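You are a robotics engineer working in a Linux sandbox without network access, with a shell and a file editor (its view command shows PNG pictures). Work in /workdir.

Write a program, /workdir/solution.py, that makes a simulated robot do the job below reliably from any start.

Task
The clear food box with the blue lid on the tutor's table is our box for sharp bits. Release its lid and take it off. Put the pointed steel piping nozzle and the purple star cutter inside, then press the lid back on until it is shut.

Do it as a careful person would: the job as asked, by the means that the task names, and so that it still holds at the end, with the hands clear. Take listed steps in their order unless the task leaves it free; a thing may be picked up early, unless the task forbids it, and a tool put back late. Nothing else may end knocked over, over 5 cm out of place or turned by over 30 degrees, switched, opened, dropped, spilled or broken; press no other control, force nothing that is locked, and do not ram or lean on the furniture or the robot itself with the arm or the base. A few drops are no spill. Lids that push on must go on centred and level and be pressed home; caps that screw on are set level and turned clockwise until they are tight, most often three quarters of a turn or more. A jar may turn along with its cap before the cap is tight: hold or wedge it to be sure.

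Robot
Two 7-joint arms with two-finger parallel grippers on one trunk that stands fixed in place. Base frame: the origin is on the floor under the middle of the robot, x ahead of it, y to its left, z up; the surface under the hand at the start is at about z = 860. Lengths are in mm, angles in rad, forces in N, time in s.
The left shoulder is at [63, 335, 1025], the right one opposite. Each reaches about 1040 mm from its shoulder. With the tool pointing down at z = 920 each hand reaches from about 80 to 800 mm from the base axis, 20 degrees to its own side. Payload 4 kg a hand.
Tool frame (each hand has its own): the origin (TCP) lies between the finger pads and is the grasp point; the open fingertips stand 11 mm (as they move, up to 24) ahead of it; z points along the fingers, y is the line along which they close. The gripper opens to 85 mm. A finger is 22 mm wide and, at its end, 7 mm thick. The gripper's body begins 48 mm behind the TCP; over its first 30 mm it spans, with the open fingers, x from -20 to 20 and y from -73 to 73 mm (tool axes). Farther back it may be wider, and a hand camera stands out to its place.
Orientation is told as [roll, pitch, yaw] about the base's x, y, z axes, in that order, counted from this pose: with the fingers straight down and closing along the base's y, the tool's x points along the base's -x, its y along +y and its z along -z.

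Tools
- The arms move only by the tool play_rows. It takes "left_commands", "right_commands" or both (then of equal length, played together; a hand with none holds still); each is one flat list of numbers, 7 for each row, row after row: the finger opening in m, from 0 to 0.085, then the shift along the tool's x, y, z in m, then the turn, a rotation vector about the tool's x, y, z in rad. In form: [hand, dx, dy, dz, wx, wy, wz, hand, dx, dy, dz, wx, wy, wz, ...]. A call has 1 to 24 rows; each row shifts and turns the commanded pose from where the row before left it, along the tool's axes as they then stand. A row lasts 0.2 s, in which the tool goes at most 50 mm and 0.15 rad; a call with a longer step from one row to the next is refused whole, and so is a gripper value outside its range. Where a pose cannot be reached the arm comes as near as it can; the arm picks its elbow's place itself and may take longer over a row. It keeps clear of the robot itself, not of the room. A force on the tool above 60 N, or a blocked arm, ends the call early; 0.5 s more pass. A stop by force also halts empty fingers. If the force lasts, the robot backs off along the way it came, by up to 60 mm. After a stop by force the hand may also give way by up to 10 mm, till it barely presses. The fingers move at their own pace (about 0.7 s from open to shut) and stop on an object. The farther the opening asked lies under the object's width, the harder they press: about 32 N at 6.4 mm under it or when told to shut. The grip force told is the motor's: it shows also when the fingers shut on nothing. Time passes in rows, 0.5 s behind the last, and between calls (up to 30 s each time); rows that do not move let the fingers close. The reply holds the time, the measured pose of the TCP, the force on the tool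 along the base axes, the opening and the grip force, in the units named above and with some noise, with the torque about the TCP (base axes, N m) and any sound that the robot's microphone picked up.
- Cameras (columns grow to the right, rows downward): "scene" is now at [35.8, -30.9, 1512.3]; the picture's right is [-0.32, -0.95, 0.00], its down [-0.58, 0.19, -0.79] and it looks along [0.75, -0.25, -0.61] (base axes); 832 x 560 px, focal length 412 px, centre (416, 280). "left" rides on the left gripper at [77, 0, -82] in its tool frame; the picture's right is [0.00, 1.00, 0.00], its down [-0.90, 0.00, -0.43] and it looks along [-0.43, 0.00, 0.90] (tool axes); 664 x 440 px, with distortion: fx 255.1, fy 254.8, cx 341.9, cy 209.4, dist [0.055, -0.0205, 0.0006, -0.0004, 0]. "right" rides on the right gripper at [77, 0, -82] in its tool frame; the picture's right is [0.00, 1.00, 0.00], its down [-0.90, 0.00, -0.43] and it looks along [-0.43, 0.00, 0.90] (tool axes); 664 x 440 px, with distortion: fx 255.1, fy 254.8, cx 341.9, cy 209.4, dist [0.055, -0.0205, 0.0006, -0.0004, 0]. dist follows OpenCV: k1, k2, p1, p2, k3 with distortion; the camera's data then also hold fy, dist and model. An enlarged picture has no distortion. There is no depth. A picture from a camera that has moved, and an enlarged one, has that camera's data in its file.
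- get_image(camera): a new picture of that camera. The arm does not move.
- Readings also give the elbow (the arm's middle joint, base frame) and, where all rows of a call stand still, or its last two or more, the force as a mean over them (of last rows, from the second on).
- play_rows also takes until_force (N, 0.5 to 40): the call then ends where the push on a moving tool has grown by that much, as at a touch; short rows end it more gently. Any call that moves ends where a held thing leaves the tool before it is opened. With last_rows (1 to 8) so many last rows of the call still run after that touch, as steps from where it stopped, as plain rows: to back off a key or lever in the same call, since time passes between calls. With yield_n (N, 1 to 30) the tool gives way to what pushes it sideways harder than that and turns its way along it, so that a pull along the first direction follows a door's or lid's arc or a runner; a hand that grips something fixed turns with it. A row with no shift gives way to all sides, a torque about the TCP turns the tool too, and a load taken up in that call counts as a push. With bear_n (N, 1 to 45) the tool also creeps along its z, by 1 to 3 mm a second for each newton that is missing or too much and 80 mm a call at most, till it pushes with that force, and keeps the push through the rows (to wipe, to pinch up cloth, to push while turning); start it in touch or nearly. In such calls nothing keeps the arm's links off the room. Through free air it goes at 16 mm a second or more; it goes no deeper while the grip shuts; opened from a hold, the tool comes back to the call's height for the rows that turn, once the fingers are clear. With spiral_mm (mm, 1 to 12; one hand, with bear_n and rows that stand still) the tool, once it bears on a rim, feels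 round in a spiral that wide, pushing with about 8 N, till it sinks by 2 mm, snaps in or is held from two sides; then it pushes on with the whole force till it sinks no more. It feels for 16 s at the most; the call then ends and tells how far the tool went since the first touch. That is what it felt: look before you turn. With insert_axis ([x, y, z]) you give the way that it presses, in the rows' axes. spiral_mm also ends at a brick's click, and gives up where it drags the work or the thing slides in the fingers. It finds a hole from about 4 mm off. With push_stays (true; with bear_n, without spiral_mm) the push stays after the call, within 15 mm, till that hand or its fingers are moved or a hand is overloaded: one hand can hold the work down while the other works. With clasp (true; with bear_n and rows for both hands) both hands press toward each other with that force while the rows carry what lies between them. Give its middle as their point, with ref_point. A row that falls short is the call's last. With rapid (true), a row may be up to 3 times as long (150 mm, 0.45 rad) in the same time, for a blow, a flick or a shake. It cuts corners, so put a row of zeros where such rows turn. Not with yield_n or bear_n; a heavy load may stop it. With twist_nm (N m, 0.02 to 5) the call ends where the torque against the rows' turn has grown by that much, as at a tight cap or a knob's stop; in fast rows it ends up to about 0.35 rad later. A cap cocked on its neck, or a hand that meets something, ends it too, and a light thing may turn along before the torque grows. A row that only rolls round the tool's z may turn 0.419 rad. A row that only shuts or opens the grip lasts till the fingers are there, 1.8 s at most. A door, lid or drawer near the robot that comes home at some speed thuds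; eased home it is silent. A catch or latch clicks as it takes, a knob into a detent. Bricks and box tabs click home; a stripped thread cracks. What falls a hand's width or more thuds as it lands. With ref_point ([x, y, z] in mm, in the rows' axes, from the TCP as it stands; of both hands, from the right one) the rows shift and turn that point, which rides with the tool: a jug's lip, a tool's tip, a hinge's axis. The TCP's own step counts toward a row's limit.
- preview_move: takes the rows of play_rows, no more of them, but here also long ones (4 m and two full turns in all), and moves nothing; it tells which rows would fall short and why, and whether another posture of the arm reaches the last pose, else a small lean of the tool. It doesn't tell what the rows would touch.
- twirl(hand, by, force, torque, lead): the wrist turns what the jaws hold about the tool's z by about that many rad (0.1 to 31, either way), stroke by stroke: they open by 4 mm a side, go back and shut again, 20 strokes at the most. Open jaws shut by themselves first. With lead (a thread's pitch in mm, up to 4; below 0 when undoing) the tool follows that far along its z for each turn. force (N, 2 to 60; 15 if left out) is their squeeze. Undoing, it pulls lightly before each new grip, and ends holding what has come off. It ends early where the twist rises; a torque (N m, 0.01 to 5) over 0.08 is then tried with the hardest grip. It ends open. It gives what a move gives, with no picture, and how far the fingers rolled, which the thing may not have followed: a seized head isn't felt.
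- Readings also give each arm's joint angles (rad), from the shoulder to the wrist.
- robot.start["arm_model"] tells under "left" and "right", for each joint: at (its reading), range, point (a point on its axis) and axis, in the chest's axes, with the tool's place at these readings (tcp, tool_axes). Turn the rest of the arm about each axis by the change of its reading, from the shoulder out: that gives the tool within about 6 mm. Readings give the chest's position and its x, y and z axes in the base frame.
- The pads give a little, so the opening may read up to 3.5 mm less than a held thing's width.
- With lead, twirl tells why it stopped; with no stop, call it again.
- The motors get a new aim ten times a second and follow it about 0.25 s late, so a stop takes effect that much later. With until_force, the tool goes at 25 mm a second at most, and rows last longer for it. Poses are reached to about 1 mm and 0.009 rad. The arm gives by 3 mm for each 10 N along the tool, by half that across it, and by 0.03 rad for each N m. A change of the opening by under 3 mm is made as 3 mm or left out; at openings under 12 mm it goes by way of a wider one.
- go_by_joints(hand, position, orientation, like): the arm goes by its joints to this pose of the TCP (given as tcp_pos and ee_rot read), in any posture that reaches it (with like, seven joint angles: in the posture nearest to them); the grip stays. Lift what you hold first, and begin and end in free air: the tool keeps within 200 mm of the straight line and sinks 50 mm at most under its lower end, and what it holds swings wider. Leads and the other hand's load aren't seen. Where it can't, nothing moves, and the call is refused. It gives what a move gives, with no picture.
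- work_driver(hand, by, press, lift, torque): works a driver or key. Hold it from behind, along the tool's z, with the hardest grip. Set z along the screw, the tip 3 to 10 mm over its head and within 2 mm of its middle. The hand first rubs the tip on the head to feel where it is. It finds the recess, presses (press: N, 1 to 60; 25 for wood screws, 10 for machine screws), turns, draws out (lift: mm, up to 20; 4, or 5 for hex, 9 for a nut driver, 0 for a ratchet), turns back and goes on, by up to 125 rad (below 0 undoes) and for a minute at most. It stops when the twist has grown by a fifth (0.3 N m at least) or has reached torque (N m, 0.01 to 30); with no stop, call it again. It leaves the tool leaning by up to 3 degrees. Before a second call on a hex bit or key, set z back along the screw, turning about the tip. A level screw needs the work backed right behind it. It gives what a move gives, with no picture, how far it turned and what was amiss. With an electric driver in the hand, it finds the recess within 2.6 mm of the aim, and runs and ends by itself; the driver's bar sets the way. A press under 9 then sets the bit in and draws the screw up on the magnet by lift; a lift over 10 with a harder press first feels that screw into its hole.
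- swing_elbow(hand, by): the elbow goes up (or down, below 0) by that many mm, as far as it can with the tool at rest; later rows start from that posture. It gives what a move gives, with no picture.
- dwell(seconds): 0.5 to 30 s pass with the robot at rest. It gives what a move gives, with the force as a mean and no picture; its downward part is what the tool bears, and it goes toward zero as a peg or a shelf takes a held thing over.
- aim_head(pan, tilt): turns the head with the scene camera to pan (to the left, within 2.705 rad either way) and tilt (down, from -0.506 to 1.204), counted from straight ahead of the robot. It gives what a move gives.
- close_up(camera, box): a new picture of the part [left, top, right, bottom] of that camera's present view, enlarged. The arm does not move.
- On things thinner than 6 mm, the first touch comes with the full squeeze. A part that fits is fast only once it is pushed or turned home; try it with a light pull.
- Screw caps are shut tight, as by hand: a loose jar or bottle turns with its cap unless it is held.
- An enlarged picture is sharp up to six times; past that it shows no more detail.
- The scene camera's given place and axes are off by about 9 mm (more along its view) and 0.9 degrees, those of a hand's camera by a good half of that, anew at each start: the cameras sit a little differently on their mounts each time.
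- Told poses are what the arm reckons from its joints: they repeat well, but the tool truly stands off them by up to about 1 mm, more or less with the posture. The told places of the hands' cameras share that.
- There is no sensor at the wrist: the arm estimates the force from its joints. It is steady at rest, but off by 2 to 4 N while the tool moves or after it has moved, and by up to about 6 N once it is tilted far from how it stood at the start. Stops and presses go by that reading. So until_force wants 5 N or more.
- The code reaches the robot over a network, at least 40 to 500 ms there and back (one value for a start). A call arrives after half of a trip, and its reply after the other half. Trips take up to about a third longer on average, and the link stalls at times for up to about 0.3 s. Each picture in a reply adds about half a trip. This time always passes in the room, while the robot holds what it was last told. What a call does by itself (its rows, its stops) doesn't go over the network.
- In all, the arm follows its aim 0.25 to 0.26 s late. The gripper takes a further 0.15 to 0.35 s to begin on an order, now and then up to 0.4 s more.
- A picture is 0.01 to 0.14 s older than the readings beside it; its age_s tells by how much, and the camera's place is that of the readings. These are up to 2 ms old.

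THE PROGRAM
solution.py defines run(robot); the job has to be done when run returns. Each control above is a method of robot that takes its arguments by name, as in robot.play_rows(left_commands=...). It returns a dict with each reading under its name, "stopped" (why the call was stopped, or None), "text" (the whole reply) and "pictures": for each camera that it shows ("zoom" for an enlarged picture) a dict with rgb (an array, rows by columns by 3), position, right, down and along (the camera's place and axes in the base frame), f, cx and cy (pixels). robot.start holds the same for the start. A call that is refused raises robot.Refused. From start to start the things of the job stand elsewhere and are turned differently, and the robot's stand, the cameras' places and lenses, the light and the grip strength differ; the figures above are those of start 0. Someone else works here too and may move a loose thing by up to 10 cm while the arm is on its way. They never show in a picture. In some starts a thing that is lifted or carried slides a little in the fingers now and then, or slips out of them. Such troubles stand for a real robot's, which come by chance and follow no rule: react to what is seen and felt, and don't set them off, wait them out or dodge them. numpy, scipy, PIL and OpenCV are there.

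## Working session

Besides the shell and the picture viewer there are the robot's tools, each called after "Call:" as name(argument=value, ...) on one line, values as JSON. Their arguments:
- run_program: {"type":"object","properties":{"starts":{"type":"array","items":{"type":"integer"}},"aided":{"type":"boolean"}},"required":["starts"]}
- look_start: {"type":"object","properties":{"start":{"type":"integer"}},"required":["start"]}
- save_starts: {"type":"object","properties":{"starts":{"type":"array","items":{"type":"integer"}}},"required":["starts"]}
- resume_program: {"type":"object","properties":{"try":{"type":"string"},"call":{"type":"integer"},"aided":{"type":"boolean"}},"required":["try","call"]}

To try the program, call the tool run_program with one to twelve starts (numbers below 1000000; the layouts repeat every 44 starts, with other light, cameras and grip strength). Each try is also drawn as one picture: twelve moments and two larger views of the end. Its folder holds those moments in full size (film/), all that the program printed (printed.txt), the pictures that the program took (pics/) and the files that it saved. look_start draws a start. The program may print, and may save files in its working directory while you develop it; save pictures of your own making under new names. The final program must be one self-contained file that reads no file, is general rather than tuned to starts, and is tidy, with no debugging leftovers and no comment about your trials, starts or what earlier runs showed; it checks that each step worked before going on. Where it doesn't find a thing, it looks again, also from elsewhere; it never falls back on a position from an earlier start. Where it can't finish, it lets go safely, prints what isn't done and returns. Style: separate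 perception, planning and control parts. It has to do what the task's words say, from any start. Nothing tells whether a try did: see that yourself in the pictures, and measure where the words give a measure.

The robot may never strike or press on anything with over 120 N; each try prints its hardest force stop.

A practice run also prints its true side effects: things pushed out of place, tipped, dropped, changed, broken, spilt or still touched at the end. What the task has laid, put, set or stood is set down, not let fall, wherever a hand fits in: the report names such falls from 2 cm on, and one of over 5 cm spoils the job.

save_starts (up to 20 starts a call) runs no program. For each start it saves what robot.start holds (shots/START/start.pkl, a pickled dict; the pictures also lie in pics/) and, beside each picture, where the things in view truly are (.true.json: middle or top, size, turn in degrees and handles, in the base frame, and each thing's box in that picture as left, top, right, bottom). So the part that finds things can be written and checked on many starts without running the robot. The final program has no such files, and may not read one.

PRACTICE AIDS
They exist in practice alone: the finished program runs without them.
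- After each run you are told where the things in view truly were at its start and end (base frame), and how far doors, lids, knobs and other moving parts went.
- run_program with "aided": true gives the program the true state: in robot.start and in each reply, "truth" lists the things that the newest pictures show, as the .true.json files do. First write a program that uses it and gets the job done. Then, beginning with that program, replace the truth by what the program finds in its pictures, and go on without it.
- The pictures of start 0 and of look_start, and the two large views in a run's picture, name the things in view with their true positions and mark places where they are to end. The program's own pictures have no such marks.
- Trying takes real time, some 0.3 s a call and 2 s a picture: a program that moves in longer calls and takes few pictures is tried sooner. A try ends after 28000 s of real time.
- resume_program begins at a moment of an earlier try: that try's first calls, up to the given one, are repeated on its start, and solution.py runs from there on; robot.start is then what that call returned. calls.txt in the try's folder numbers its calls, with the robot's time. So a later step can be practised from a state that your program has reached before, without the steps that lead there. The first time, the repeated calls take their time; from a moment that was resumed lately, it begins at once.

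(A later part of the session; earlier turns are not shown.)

View /tmp/m.png

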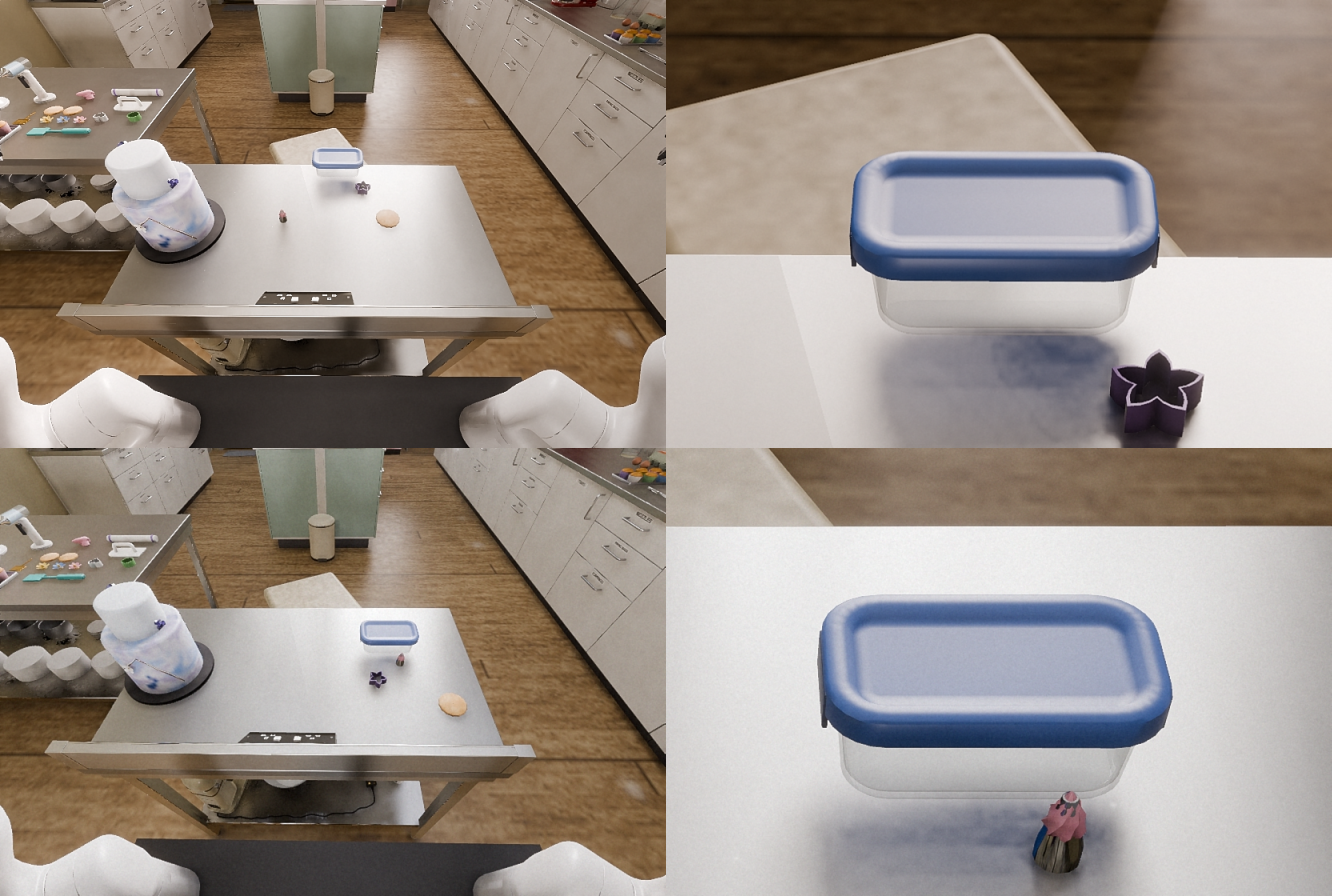

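```bash
cd /workdir; grep -v 'go_b\|fit ' runs/032_start15/log.txt | cut -c1-170 | grep  '>>\|PRINT\|=  in hand\|=  box\|=  lid' | sed -n 1,75p
```

```text
  20.2 >> survey #6
  20.2  =  lid scene (613.8 -112.8 911.0 y89.5 t0.0)  truth ([630.0, -115.0, 919.0], 90.0, 0, 14)
  76.7 >> survey #39
  76.7  =  lid scene (629.6 -116.3 911.0 y89.8 t0.0)  truth ([630.0, -115.0, 919.0], 90.0, 0, 70)
  76.7 >> open_box #43
  88.8  =  lid right (628.7 -115.1 911.0 y89.9 t0.0)  truth ([630.0, -115.0, 919.0], 90.0, 0, 89)
  91.8  =  lid right (628.8 -115.2 911.0 y89.9 t0.0)  truth ([630.0, -115.0, 919.0], 90.0, 0, 92)
 109.0  =  lid left (629.3 -112.9 911.0 y89.9 t0.0)  truth ([629.0, -114.0, 919.0], 90.0, 0, 109)
 138.8 >> lay_lid_down left #71
 138.8  =  in hand [-1.5  2.  -0.7  0.6  1.1  1.7] (621.8 -110.3 954.5 y-87.8 t16.4) ([617.0, -113.0, 964.0], 90.0, 16, 139)
 165.6 >> survey #83
 165.6  =  lid scene (599.5 113.4 870.0 y-69.8 t0.0)  truth ([600.0, 112.0, 878.0], 110.0, 0, 158)
 165.6  =  box scene (629.3 -112.9 860.0 y89.9 t0.0)  truth ([629.0, -114.0, 890.0], 90.0, 0, 166)
 165.6 >> put_in nozzle #89
 196.6  =  box left (629.6 -113.1 860.0 y89.3 t0.0)  truth ([629.0, -114.0, 890.0], 90.0, 0, 197)
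 196.6 >> set_down nozzle #104
 212.9  =  box left (629.6 -112.3 860.0 y89.3 t0.0)  truth ([629.0, -114.0, 890.0], 90.0, 0, 213)
 221.8 >> survey #115
 221.8  =  lid scene (599.5 113.4 870.0 y-69.9 t0.0)  truth ([600.0, 112.0, 878.0], 110.0, 0, 219)
 221.8  =  box scene (629.6 -112.3 860.0 y89.3 t0.0)  truth ([629.0, -114.0, 890.0], 90.0, 0, 222)
 221.8 >> put_in star #120
 256.7  =  box right (629.3 -113.3 860.0 y90.5 t0.0)  truth ([629.0, -114.0, 890.0], 90.0, 0, 257)
 256.7 >> set_down star #141
 273.4  =  box right (628.6 -117.3 860.0 y90.5 t0.0)  truth ([629.0, -117.0, 890.0], 90.0, 0, 273)
 280.2 >> survey #151
 280.2  =  lid scene (599.5 113.4 870.0 y-69.8 t0.0)  truth ([600.0, 112.0, 878.0], 110.0, 0, 273)
 280.2  =  box scene (628.6 -117.3 860.0 y90.5 t0.0)  truth ([629.0, -117.0, 890.0], 90.0, 0, 280)
 280.2 >> put_lid_on #155
 292.8  =  box left (628.8 -116.1 860.0 y90.2 t0.0)  truth ([629.0, -117.0, 890.0], 90.0, 0, 293)
 292.8 >> take_lid #160
 302.6  =  lid left (599.1 112.5 870.0 y-69.6 t0.0)  truth ([600.0, 112.0, 878.0], 110.0, 0, 303)
 315.0 >> hook_lid left #171
 315.0  =  in hand [-0.3 -1.  -0.1 -1.1 -0.7 -0.7] (603.1 114.1 883.9 y-70.3 t1.3) ([604.0, 113.0, 892.0], 110.0, 1, 315)
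 321.2  =  in hand [-0.1  1.1 -0.6  0.2  0.7  1.2] (620.8 -116.3 956.7 y-88.7 t15.7) ([617.0, -118.0, 965.0], 91.0, 15, 321)
 348.6 >> survey #186
 348.6  =  lid scene (622.5 -114.7 928.1 y-91.6 t5.5)  truth ([635.0, -117.0, 926.0], 90.0, 9, 342)
 348.6 >> park_lid #188
 348.6 >> take_lid #188
 358.5  =  lid left (639.4 -114.1 914.7 y-88.0 t8.7)  truth ([635.0, -117.0, 926.0], 90.0, 9, 358)
 363.1  =  lid left (636.6 -116.9 916.5 y-87.2 t8.6)  truth ([635.0, -117.0, 926.0], 90.0, 9, 363)
 375.9 >> lay_lid_down left #202
 375.9  =  in hand [-1.4 -3.  -3.  -6.2 -0.9 -0.8] (639.3 -115.4 927.5 y-88.1 t2.6) ([638.0, -117.0, 936.0], 91.0, 2, 376)
 398.2 >> survey #212
 398.2  =  lid scene (691.9 -308.2 921.4 y-109.2 t0.6)  truth ([702.0, -308.0, 921.0], 71.0, 0, 391)
 398.2 >> park_lid #214
 398.2 >> take_lid #214
 408.7  =  lid left (701.6 -307.2 910.8 y-108.0 t1.5)  truth ([702.0, -308.0, 921.0], 71.0, 0, 409)
 413.9  =  lid left (701.2 -306.6 910.7 y-109.5 t1.7)  truth ([702.0, -308.0, 921.0], 71.0, 0, 414)
 427.1 >> lay_lid_down left #228
 427.1  =  in hand [ 0.   0.2 -0.6 -0.9 -0.1  0.1] (707.4 -308.3 925.0 y-109.4 t2.4) ([707.0, -310.0, 934.0], 71.0, 2, 427)
 447.9 >> survey #238
 447.9  =  lid scene (692.2 -343.2 921.3 y-109.6 t0.7)  truth ([702.0, -343.0, 921.0], 71.0, 0, 441)
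 447.9 >> park_lid #240
 447.9 >> take_lid #240
 458.1  =  lid left (701.8 -341.5 910.9 y-109.6 t1.6)  truth ([702.0, -343.0, 921.0], 71.0, 0, 458)
 463.1  =  lid left (702.1 -342.1 910.8 y-108.7 t1.5)  truth ([702.0, -343.0, 921.0], 71.0, 0, 463)
 476.4 >> lay_lid_down left #254
 476.4  =  in hand [ 0.2 -1.1 -0.5 -1.2 -0.3 -0.3] (706.5 -344.4 924.7 y-109.0 t2.5) ([706.0, -346.0, 934.0], 71.0, 2, 476)
 496.5 >> survey #264
 496.5  =  lid scene (692.0 -344.1 921.2 y-109.3 t0.7)  truth ([702.0, -344.0, 921.0], 71.0, 0, 490)
 496.5 >> park_lid #266
 496.5 >> take_lid #266
 506.4  =  lid left (701.3 -342.7 910.5 y-108.6 t1.5)  truth ([702.0, -344.0, 921.0], 71.0, 0, 506)
 511.7  =  lid left (701.3 -342.3 910.8 y-109.8 t1.7)  truth ([702.0, -344.0, 921.0], 71.0, 0, 512)
 524.0 >> lay_lid_down left #280
 524.0  =  in hand [ 0.8 -1.3  1.  -0.5  0.   0.5] (705.1 -343.9 925.0 y-109.2 t2.5) ([705.0, -345.0, 934.0], 71.0, 2, 524)
 543.1 >> survey #290
 543.1  =  lid scene (691.1 -344.4 921.2 y-109.3 t0.7)  truth ([701.0, -344.0, 921.0], 71.0, 0, 536)
 543.1 >> park_lid #292
 543.1 >> take_lid #292
 552.7  =  lid left (700.6 -343.3 910.5 y-108.3 t1.5)  truth ([701.0, -344.0, 921.0], 71.0, 0, 553)
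 558.5  =  lid left (1036.9 -440.4 791.9 y-107.7 t21.4)  truth ([701.0, -344.0, 921.0], 71.0, 0, 558)
 560.9 PRINT Trouble: no hand has a free route.
 560.9 >> let_go #301
 567.4 >> survey #303
```

```bash
cd /workdir; grep -v 'go_b\|fit ' runs/032_start17/log.txt | cut -c1-250 | grep -B6 -A14 'PRINT Trouble'; for s in 11 18; do grep -v 'go_b' runs/032_start$s/log.txt | cut -c1-170 | grep -B7 -A1 'PRINT Trouble'; done
```

```text
 276.8    #176 play r 1  [659.0, 225.0, 889.5] [0.964, 0.0, -1.217] F [-2.5, 2.6, -0.8] gap 20.4  
 277.9    #177 play r 3  [659.2, 224.9, 902.3] [0.965, 0.0, -1.217] F [-2.6, 2.4, -3.0] gap 20.4  
 277.9 >> hook_lid right #177
 277.9  =  in hand [ 0.4 -1.7  1.2  1.5 -0.2  0.2] (712.3 244.0 884.3 y-69.5 t1.2) ([712.0, 246.0, 893.0], 111.0, 0, 278)
 279.4    #179 play r 4  [659.2, 225.0, 962.1] [0.965, 0.0, -1.218] F [-1.4, 2.6, -1.7] gap 20.4  
 281.2    #180 play r 14  [679.0, 154.4, 960.7] [1.056, -0.007, -1.352] F [-2.7, 2.4, -3.6] gap 0.0 STOP stopped in row 6 (right hand): the held thing left the tool; the commanded pose is now the 
 281.2 PRINT Trouble: the right hand lost what it held.
 281.2 >> let_go #180
 284.7    #181 play r 14  [624.3, 142.6, 992.9] [1.058, -0.007, -1.351] F [-1.5, 2.1, -2.2] gap 14.7  
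 285.6    #182 play r 2  [624.5, 142.1, 1022.8] [1.056, -0.007, -1.353] F [-2.5, 2.1, -2.4] gap 14.7  
 292.0 >> survey #184
 292.0  =  lid scene (736.9 205.6 870.0 y-53.4 t0.0)  truth ([734.0, 206.0, 878.0], 128.0, 0, 286)
 292.0  =  box scene (781.8 27.3 860.0 y89.1 t0.0)  truth ([783.0, 29.0, 890.0], 90.0, 0, 292)
 292.0 >> put_lid_on #188
 296.5    #189 play l 1  [357.9, 579.6, 1221.2] [0.002, 0.143, -2.44] F [0.6, 0.3, 0.1] gap 84.9  
 302.5  -  plan left cost 0.2 None [0.54, 0.73, -0.0, 1.08, 0.37, 0.87, -0.72] [0.55, 0.72, 0.0, 1.09, 0.38, 0.86, -0.72]
 302.5  =  box left (781.8 29.0 860.0 y89.1 t0.0)  truth ([783.0, 29.0, 890.0], 90.0, 0, 302)
 302.5 >> take_lid #193
 306.9    #194 play l 1  [728.3, 26.9, 1004.8] [-0.003, 0.572, -3.14] F [0.8, -0.8, 1.3] gap 29.1  
 311.4  -  plan left cost 2.3 (781.8 29.0 913.0 y-90.9 t0.0) [0.49, 0.82, -0.5, 1.59, 1.45, 1.35, -0.73] [0.51, 0.81, -0.46, 1.6, 1.43, 1.32, -0.72]
 311.4  =  lid left (733.4 206.2 870.0 y-53.2 t0.0)  truth ([734.0, 206.0, 878.0], 128.0, 0, 311)
 192.8  =  star right (776.5 -229.0 860.0 y13.7 t0.0)  truth ([774.0, -227.0, 870.0], 158.0, 0, 193)
 192.8 >> put_in nozzle #104
 201.4    #106 play l 1  [357.7, 579.7, 1220.9] [0.0, 0.139, -2.44] F [0.2, 1.7, 1.8] gap 38.4  
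 208.7  -  plan left cost 2.1 (680.8 42.7 864.0 y-69.5 t0.0) [-0.05, 0.78, -0.0, 0.86, -0.17, 1.32, -0.13] [-0.06, 0.78, -0.03, 0.86, -0.15, 1.32, -0.13]
 208.7  =  nozzle left (743.9 285.3 860.0 y0.0 t0.0)  truth ([745.0, 285.0, 881.0], -177.0, 0, 209)
 213.1    #114 play l 8  [730.3, 296.8, 954.5] [0.0, 0.251, 2.442] F [0.0, 1.4, 0.4] gap 38.1  
 213.1  =  nozzle left False  truth ([656.0, 258.0, 881.0], 164.0, 0, 213)
 213.1 PRINT Trouble: the left hand does not see the nozzle.
 213.1 >> let_go #118
 183.9  =  star scene (746.6 -251.9 860.0 y58.6 t0.0)  truth ([746.0, -251.0, 870.0], 58.0, 0, 184)
 183.9 >> put_in nozzle #87
 197.2    #88 play l 1  [358.3, 579.4, 1221.3] [0.0, 0.14, -2.44] F [0.3, 1.4, -1.6] gap 38.4  
 205.4  -  plan left cost 3.8 (692.2 -28.6 864.0 y-0.0 t0.0) [0.26, 0.48, 0.0, 1.4, 0.08, 1.02, 0.61] [0.26, 0.48, -0.0, 1.4, 0.08, 1.02, 0.61]
 205.4  =  nozzle left (642.9 197.4 860.0 y0.0 t0.0)  truth ([643.0, 198.0, 881.0], -157.0, 0, 205)
 209.5    #94 play l 8  [624.6, 196.8, 954.0] [-0.002, 0.246, -3.136] F [-1.4, 2.4, -3.0] gap 38.0  
 209.5  =  nozzle left False  truth ([585.0, 241.0, 881.0], -159.0, 0, 210)
 209.5 PRINT Trouble: the left hand does not see the nozzle.
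 209.5 >> let_go #95
```

```bash
cd /workdir; grep -v 'go_b\|fit ' runs/032_start15/log.txt | cut -c1-150 | grep -A16 -m1 '>> hook_lid'; for d in runs/031_start{5,7,9,10,12} runs/032_start{11,13,17,18}; do echo $d; grep -v 'go_b\|fit ' $d/log.txt | cut -c1-150 | tac | grep -B14 -m1 '>> hook_lid' | tac | sed -n '5p;8,12p'; done
```

```text
 315.0 >> hook_lid left #171
 315.0  =  in hand [-0.3 -1.  -0.1 -1.1 -0.7 -0.7] (603.1 114.1 883.9 y-70.3 t1.3) ([604.0, 113.0, 892.0], 110.0, 1, 315)
 317.4    #173 play l 5  [549.5, 93.9, 962.8] [-0.969, -0.002, 1.927] F [-0.2, -0.1, -2.3] gap 20.5  
 321.2    #174 play l 15  [559.3, -117.5, 958.8] [-1.26, -0.005, 1.584] F [-1.5, 2.1, -1.3] gap 20.5  
 321.2  =  in hand [-0.1  1.1 -0.6  0.2  0.7  1.2] (620.8 -116.3 956.7 y-88.7 t15.7) ([617.0, -118.0, 965.0], 91.0, 15, 321)
 323.2    #176 play l 3  [557.0, -116.1, 947.3] [-1.257, -0.005, 1.571] F [-1.6, -0.7, 0.5] gap 20.5  
 324.2    #177 play l 1  [558.1, -116.1, 949.0] [-1.257, 0.005, 1.562] F [-2.3, -0.4, -1.1] gap 20.5  
 327.8    #178 play l 14 {'until_force': 5.0} [557.5, -116.2, 928.3] [-1.256, -0.005, 1.564] F [1.2, 2.3, -0.1] gap 20.5  
 330.0    #179 play l 7  [567.2, -115.9, 930.2] [-1.256, -0.003, 1.564] F [-1.0, 0.4, -1.0] gap 20.5  
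 334.8    #180 play l 20  [576.9, -116.7, 937.5] [-0.977, 0.002, 1.569] F [-1.3, -1.7, 2.1] gap 20.5  
 336.4    #181 play l 4 {'until_force': 5.0} [578.1, -117.3, 933.4] [-0.974, 0.004, 1.569] F [-3.3, -2.3, 4.3] gap 20.5  
 338.2    #182 play l 1  [578.2, -116.6, 932.5] [-0.971, 0.004, 1.566] F [-1.4, -1.0, 0.4] gap 28.8  
 340.4    #183 play l 7  [558.8, -115.5, 931.5] [-0.964, 0.006, 1.566] F [0.8, -0.3, 0.1] gap 28.8  
 342.2    #184 play l 5  [497.4, -114.6, 974.6] [-0.964, 0.005, 1.564] F [0.4, -0.2, -0.6] gap 28.8  
 348.6 >> survey #186
 348.6  =  lid scene (622.5 -114.7 928.1 y-91.6 t5.5)  truth ([635.0, -117.0, 926.0], 90.0, 9, 342)
 348.6 >> park_lid #188
runs/031_start5
 291.0  =  in hand [-1.2  1.9 -1.7 -0.2  1.1  1.7] (703.4 -18.3 955.0 y-88.5 t15.7) ([697.0, -20.0, 964.0], 90.0, 16, 291)
 296.2    #186 play l 14 {'until_force': 5.0} [637.2, -18.5, 931.0] [-1.214, 0.018, 1.549] F [2.1, -0.9, 2.4] gap 20.5  
 298.2    #187 play l 7  [647.5, -18.4, 930.6] [-1.213, 0.009, 1.548] F [2.1, -0.5, 3.0] gap 20.5  
 302.7    #188 play l 20  [657.0, -19.0, 938.1] [-0.941, 0.018, 1.553] F [1.2, -1.7, 6.4] gap 20.5  
 303.9    #189 play l 3 {'until_force': 5.0} [658.2, -19.1, 935.3] [-0.923, 0.014, 1.555] F [1.9, -1.2, 6.7] gap 20.5  
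 305.3    #190 play l 1  [658.2, -19.2, 934.9] [-0.923, 0.012, 1.553] F [2.5, -1.3, 2.5] gap 29.2  
runs/031_start7
 299.7  =  in hand [-0.9  1.  -0.6 -0.8  0.   0.5] (654.2 31.9 956.5 y-90.3 t14.8) ([649.0, 32.0, 964.0], 89.0, 15, 300)
 305.8    #169 play l 14 {'until_force': 5.0} [590.1, 33.3, 927.8] [-1.248, 0.005, 1.551] F [3.0, -1.5, -0.2] gap 20.3  
 308.2    #170 play l 8  [601.2, 33.1, 927.6] [-1.237, -0.002, 1.553] F [2.4, -1.7, -0.3] gap 20.3  
 312.6    #171 play l 19  [609.8, 32.4, 933.6] [-0.956, 0.008, 1.55] F [2.4, -0.6, 0.6] gap 20.3  
 314.1    #172 play l 3 {'until_force': 5.0} [611.4, 33.8, 931.8] [-0.963, 0.005, 1.548] F [2.8, -2.1, 0.9] gap 20.3  
 315.4    #173 play l 1  [611.6, 33.8, 930.6] [-0.963, 0.005, 1.559] F [1.9, -1.4, 0.5] gap 28.7  
runs/031_start9
 309.3  =  in hand [0.8 0.3 0.6 0.7 0.2 1.3] (653.9 -20.8 956.8 y-88.7 t16.3) ([650.0, -20.0, 965.0], 91.0, 16, 309)
 315.2    #179 play l 14 {'until_force': 5.0} [591.6, -21.2, 930.6] [-1.194, 0.0, 1.567] F [0.8, 1.4, -1.3] gap 20.4  
 317.3    #180 play l 7  [601.5, -20.1, 930.0] [-1.194, 0.009, 1.559] F [0.8, 1.5, -0.9] gap 20.4  
 322.0    #181 play l 20  [612.4, -20.5, 935.8] [-0.915, 0.006, 1.564] F [0.2, 1.4, -2.3] gap 20.4  
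 323.1    #182 play l 2 {'until_force': 5.0} [613.0, -20.5, 934.2] [-0.908, 0.005, 1.564] F [1.3, 0.3, 0.3] gap 20.4  
 324.5    #183 play l 1  [612.9, -20.6, 932.9] [-0.899, 0.007, 1.564] F [0.7, 0.7, 0.1] gap 29.1  
runs/031_start10
 267.9  =  in hand [0.6 0.9 0.2 1.  0.7 1.1] (620.5 34.1 956.9 y-88.8 t16.6) ([618.0, 34.0, 964.0], 90.0, 17, 268)
 273.1    #165 play l 14 {'until_force': 5.0} [557.9, 36.9, 927.8] [-1.23, 0.012, 1.557] F [0.0, 3.1, 1.0] gap 20.5  
 275.3    #166 play l 8  [568.7, 37.4, 929.7] [-1.23, 0.004, 1.557] F [0.4, 2.2, 0.2] gap 20.5  
 279.8    #167 play l 20  [578.3, 37.4, 934.1] [-0.941, 0.014, 1.557] F [-0.5, 2.0, -0.1] gap 20.5  
 281.0    #168 play l 3 {'until_force': 5.0} [579.6, 36.8, 931.8] [-0.95, 0.012, 1.557] F [-0.5, 2.4, 2.8] gap 20.5  
 282.1    #169 play l 1  [579.6, 36.6, 930.6] [-0.941, 0.012, 1.558] F [0.2, 1.9, 0.9] gap 28.8  
runs/031_start12
 305.2  =  in hand [ 0.4  0.1 -0.  -1.1 -0.1 -0.4] (621.5 -172.8 957.0 y-89.0 t14.5) ([619.0, -172.0, 965.0], 91.0, 15, 305)
 311.5    #166 play l 13 {'until_force': 5.0} [560.5, -173.7, 928.7] [-1.234, -0.009, 1.615] F [0.4, 0.3, 3.6] gap 20.5  
 313.7    #167 play l 7  [570.9, -173.5, 928.9] [-1.232, -0.009, 1.613] F [-0.4, 0.3, 2.7] gap 20.5  
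 318.5    #168 play l 20  [580.6, -173.3, 934.4] [-0.947, -0.014, 1.611] F [0.6, 0.5, 2.5] gap 20.5  
 319.9    #169 play l 3 {'until_force': 5.0} [582.1, -172.2, 932.4] [-0.946, -0.012, 1.611] F [0.5, 0.4, 4.6] gap 20.5  
 321.1    #170 play l 1  [582.1, -172.0, 931.4] [-0.943, -0.012, 1.611] F [0.3, 0.3, 3.4] gap 29.2  
runs/032_start11
 376.6  =  in hand [-0.1  0.7 -0.3  0.1  0.5  2.1] (669.2 91.2 956.3 y-87.8 t15.4) ([666.0, 91.0, 964.0], 91.0, 15, 377)
 382.5    #221 play l 14 {'until_force': 5.0} [608.0, 94.1, 929.1] [-1.23, -0.002, 1.548] F [-2.1, 0.0, 0.2] gap 20.5  
 384.6    #222 play l 7  [617.7, 93.6, 929.0] [-1.232, -0.003, 1.55] F [-2.2, 0.6, -0.5] gap 20.5  
 389.3    #223 play l 20  [627.8, 93.6, 933.7] [-0.953, 0.007, 1.56] F [-1.8, -0.1, -0.6] gap 20.5  
 390.3    #224 play l 2 {'until_force': 5.0} [629.4, 93.8, 932.4] [-0.944, 0.005, 1.554] F [-2.8, 1.6, 2.5] gap 20.5  
 391.6    #225 play l 1  [629.0, 93.6, 930.9] [-0.936, 0.005, 1.552] F [-1.1, 0.3, 0.4] gap 29.1  
runs/032_start13
 266.9  =  in hand [-0.1  1.  -0.6 -0.2  0.6  1. ] (701.8 -18.0 954.9 y-89.0 t15.2) ([697.0, -18.0, 963.0], 89.0, 14, 267)
 272.1    #165 play l 13 {'until_force': 5.0} [638.3, -15.4, 929.1] [-1.244, 0.007, 1.548] F [4.0, -1.1, -3.5] gap 20.4  
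 274.1    #166 play l 7  [647.9, -15.5, 930.0] [-1.242, 0.002, 1.555] F [2.6, -1.7, -4.8] gap 20.4  
 278.7    #167 play l 20  [658.2, -16.0, 935.0] [-0.951, 0.01, 1.554] F [2.0, -1.6, -4.1] gap 20.4  
 279.8    #168 play l 2 {'until_force': 5.0} [659.6, -16.0, 933.6] [-0.958, 0.011, 1.555] F [1.7, -1.8, -1.0] gap 20.4  
 280.9    #169 play l 1  [659.6, -16.1, 931.8] [-0.949, 0.01, 1.555] F [2.4, -2.5, -2.1] gap 29.2  
runs/032_start17
 327.4  =  in hand [ 0.8 -0.2 -0.1 -0.8 -0.   0.6] (772.3 28.1 957.6 y-90.2 t14.8) ([770.0, 28.0, 966.0], 89.0, 15, 327)
 332.8    #211 play l 14 {'until_force': 5.0} [711.7, 30.9, 927.1] [-1.255, 0.004, 1.559] F [0.3, -4.5, 0.3] gap 20.4  
 334.7    #212 play l 7  [721.8, 31.6, 928.2] [-1.264, 0.005, 1.559] F [0.4, -2.3, -0.7] gap 20.4  
 339.3    #213 play l 20  [731.9, 31.2, 933.6] [-0.97, 0.004, 1.562] F [-0.3, -2.3, 0.2] gap 20.4  
 341.2    #214 play l 3 {'until_force': 5.0} [731.9, 31.7, 930.6] [-0.979, -0.002, 1.562] F [0.6, -2.8, 2.9] gap 20.4  
 343.1    #215 play l 1  [731.7, 31.7, 929.8] [-0.971, -0.001, 1.562] F [0.8, -1.8, 0.8] gap 28.8  
runs/032_start18
 398.9  =  in hand [ 0.6  0.7 -0.4 -0.4 -0.   0.4] (681.5 -76.7 954.8 y-88.8 t15.0) ([678.0, -76.0, 962.0], 90.0, 14, 399)
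 405.9    #190 play l 13 {'until_force': 5.0} [619.4, -74.5, 930.3] [-1.225, 0.005, 1.581] F [-0.5, -0.1, -0.1] gap 20.4  
 408.4    #191 play l 7  [629.7, -74.3, 930.7] [-1.225, 0.014, 1.59] F [-1.2, 0.0, -1.1] gap 20.4  
 413.4    #192 play l 20  [639.7, -74.5, 935.4] [-0.943, 0.0, 1.583] F [-0.3, 0.3, -3.1] gap 20.4  
 414.8    #193 play l 2 {'until_force': 5.0} [641.1, -74.4, 934.3] [-0.94, 0.011, 1.593] F [0.8, -0.7, -0.6] gap 20.4  
 416.4    #194 play l 1  [640.8, -74.5, 932.9] [-0.934, 0.01, 1.593] F [1.0, -0.5, -2.4] gap 29.2  
```

```bash
cd /workdir; ls; wc -l src/*.py; cat build.sh; cat src/a_geometry.py
```

```text
__pycache__
build.sh
dev
pics
py
runs
shots
solution.py
src
start0
  181 src/a_geometry.py
  483 src/b_perception.py
  563 src/c_planning.py
  106 src/d_control.py
  482 src/e_job.py
 1815 total
#!/bin/bash
cd /workdir
cat src/[a-z]_*.py > solution.py
[ "$1" = final ] || cat dev/debug.py "$@" >> solution.py
python -m py_compile solution.py
"""Open the clear food box, put the piping nozzle and the star cutter in, and shut it again.

Lengths are in mm, angles in rad, and poses are 4 x 4 matrices in the base frame. The parts are:
geometry, perception, planning, control, and the job that ties them together.
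"""
import itertools
import re
from dataclasses import dataclass, replace
from functools import partial

import cv2
import numpy as np
from scipy.optimize import least_squares
from scipy.spatial.transform import Rotation

# =====================================================================================
# Geometry
# =====================================================================================

HANDS = ('left', 'right')
SHARP_BITS = ('nozzle', 'star')
TABLE_Z = 860.0
UP = np.array([0.0, 0.0, 1.0])
FINGERS_DOWN = np.diag([-1.0, 1.0, -1.0])


class Trouble(Exception):
    """A step could not be done."""


def pose(position=(0, 0, 0), axes=None):
    T = np.eye(4)
    T[:3, 3] = position
    if axes is not None:
        T[:3, :3] = axes
    return T


def turn(x=0.0, y=0.0, z=0.0):
    """The pose that only turns, by this rotation vector."""
    return pose(axes=Rotation.from_rotvec([x, y, z]).as_matrix())


def shift(x=0.0, y=0.0, z=0.0):
    return pose((x, y, z))


def nudge(step):
    """The pose of a shift and a rotation vector, given as six numbers."""
    return shift(*step[:3]) @ turn(*step[3:])


def step_of(T):
    return np.r_[T[:3, 3], Rotation.from_matrix(T[:3, :3]).as_rotvec()]


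def inverse(T):
    return pose(-T[:3, :3].T @ T[:3, 3], T[:3, :3].T)


def apply(T, points):
    return points @ T[:3, :3].T + T[:3, 3]


def upright(x, y, z, yaw=0.0):
    return shift(x, y, z) @ turn(z=yaw)


def yaw_of(T):
    return np.arctan2(T[1, 0], T[0, 0])


def tilt_of(T):
    return np.arccos(np.clip(T[2, 2], -1, 1))


def apart(A, B):
    """Distance and angle between two poses."""
    step = step_of(inverse(A) @ B)
    return np.linalg.norm(step[:3]), np.linalg.norm(step[3:])


def levelled(T, z):
    """The level pose at the same place, z over the table."""
    return upright(*T[:2, 3], TABLE_Z + z, yaw_of(T))


def turned_like(T, other, symmetry):
    """Of the poses in which a symmetric thing looks the same, the one nearest to another pose."""
    pitch = 2 * np.pi / symmetry
    return T @ turn(z=np.round(yaw_of(inverse(T) @ other) / pitch) * pitch)


def aim(heading, dip, roll=0.0):
    """Tool axes with the fingers pointing along a heading, dip under the horizontal.

    At roll 0 the fingers close horizontally and the camera rides on top.
    """
    along = np.array([np.cos(heading) * np.cos(dip), np.sin(heading) * np.cos(dip), -np.sin(dip)])
    closing = np.array([np.sin(heading), -np.cos(heading), 0.0])
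    return pose(axes=np.column_stack([np.cross(closing, along), closing, along])) @ turn(z=roll)


def rounded_outline(half_length, half_width, radius, z, segments=6):
    """The corners of a rounded rectangle whose length lies along x."""
    points = []
    for quarter, (sx, sy) in enumerate([(1, 1), (-1, 1), (-1, -1), (1, -1)]):
        for angle in (quarter + np.linspace(0, 1, segments + 1)) * np.pi / 2:
            points.append([sx * (half_length - radius) + radius * np.cos(angle),
                           sy * (half_width - radius) + radius * np.sin(angle), z])
    return np.array(points)


def cuboid(xs, ys, zs):
    return np.array(list(itertools.product(xs, ys, zs)), float)


def filled(xs, ys, zs, spacing):
    return cuboid(*(np.linspace(low, high, int(np.ceil((high - low) / spacing)) + 1)
                    for low, high in (xs, ys, zs)))


def stations(starts, ends, count):
    """Evenly spread poses from each start to each end, both included."""
    share = np.linspace(0, 1, count + 1)[:, None]
    turns = Rotation.from_matrix(starts[:, :3, :3].swapaxes(1, 2) @ ends[:, :3, :3]).as_rotvec()
    turned = Rotation.from_rotvec((turns[:, None] * share).reshape(-1, 3)).as_matrix()
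    poses = np.repeat(starts[:, None], count + 1, 1)
    poses[..., :3, :3] = poses[..., :3, :3] @ turned.reshape(len(starts), -1, 3, 3)
    poses[..., :3, 3] += (ends - starts)[:, None, :3, 3] * share
    return poses


def raised(poses, by):
    poses = np.array(poses)
    poses[..., 2, 3] += by
    return poses


def star_petals():
    spokes = np.arange(-3, 4)
    radius = (STAR_RADIUS - 0.9) * (1 - np.abs(spokes) / 6)
    angle = spokes * np.pi / 15
    flat = np.vstack([[0, 0], np.column_stack([radius * np.cos(angle), radius * np.sin(angle)])])
    petal = np.array([[x, y, z] for x, y in flat for z in (0, STAR_HEIGHT)])
    return [apply(turn(z=k * STAR_PITCH), petal) for k in range(5)]


# The things. Each has its origin under its middle; the lid's lies at its skirt's lower edge.
# A shape is a list of convex parts, each given by its corners.
TABLE_HALF = np.array([300.0, 500.0])
RIM_Z, BOX_FLOOR_Z = 61.0, 4.0
LID_SHUT_Z, LID_RESTING_Z, LID_PARKED_Z = 51.0, 53.0, 10.0
LID_HALF_WIDTH, LID_DISH_Z = 49.0, 13.0
STAR_RADIUS, STAR_HEIGHT, STAR_PITCH = 27.2, 20.0, 2 * np.pi / 5
ICING_Z, LYING_ICING_X, LYING_ICING_Z = 24.5, 15.0, 9.0
FLANGE, FLANGE_WIDTH, FLANGE_Z = (81.0, 45.0, 25.6), 6.5, 59.5

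LID_SHAPE = [np.vstack([rounded_outline(84.8, 48.75, 29.4, z) for z in (0, 15.4)])]
LID_FLAPS = [cuboid([side * 83.3, side * 86.3], [-25, 25], [-LID_PARKED_Z, 10]) for side in (1, -1)]
STAR_SHAPE = star_petals()
ON_TWO_TIPS = pose((0, -STAR_HEIGHT / 2, 22), [[0, 1, 0], [0, 0, 1], [1, 0, 0]])
TIPPED_STAR_SHAPE = [apply(ON_TWO_TIPS, petal) for petal in STAR_SHAPE]
CAKE_SHAPE = [np.vstack([rounded_outline(r, r, r, z) for z in (0, top)])
              for r, top in [(122, 18), (100, 185), (68, 262)]]


@dataclass
class Scene:
    """What is known of the table: the poses of the things, None while one is not found.

    tipped names the nozzle if it lies on its side, and the star if it stands on two of its tips.
    """
    table: np.ndarray = None
    box: np.ndarray = None
    lid: np.ndarray = None
    nozzle: np.ndarray = None
    star: np.ndarray = None
    cookie: np.ndarray = None
    cake: np.ndarray = None
    tipped: frozenset = frozenset()
```

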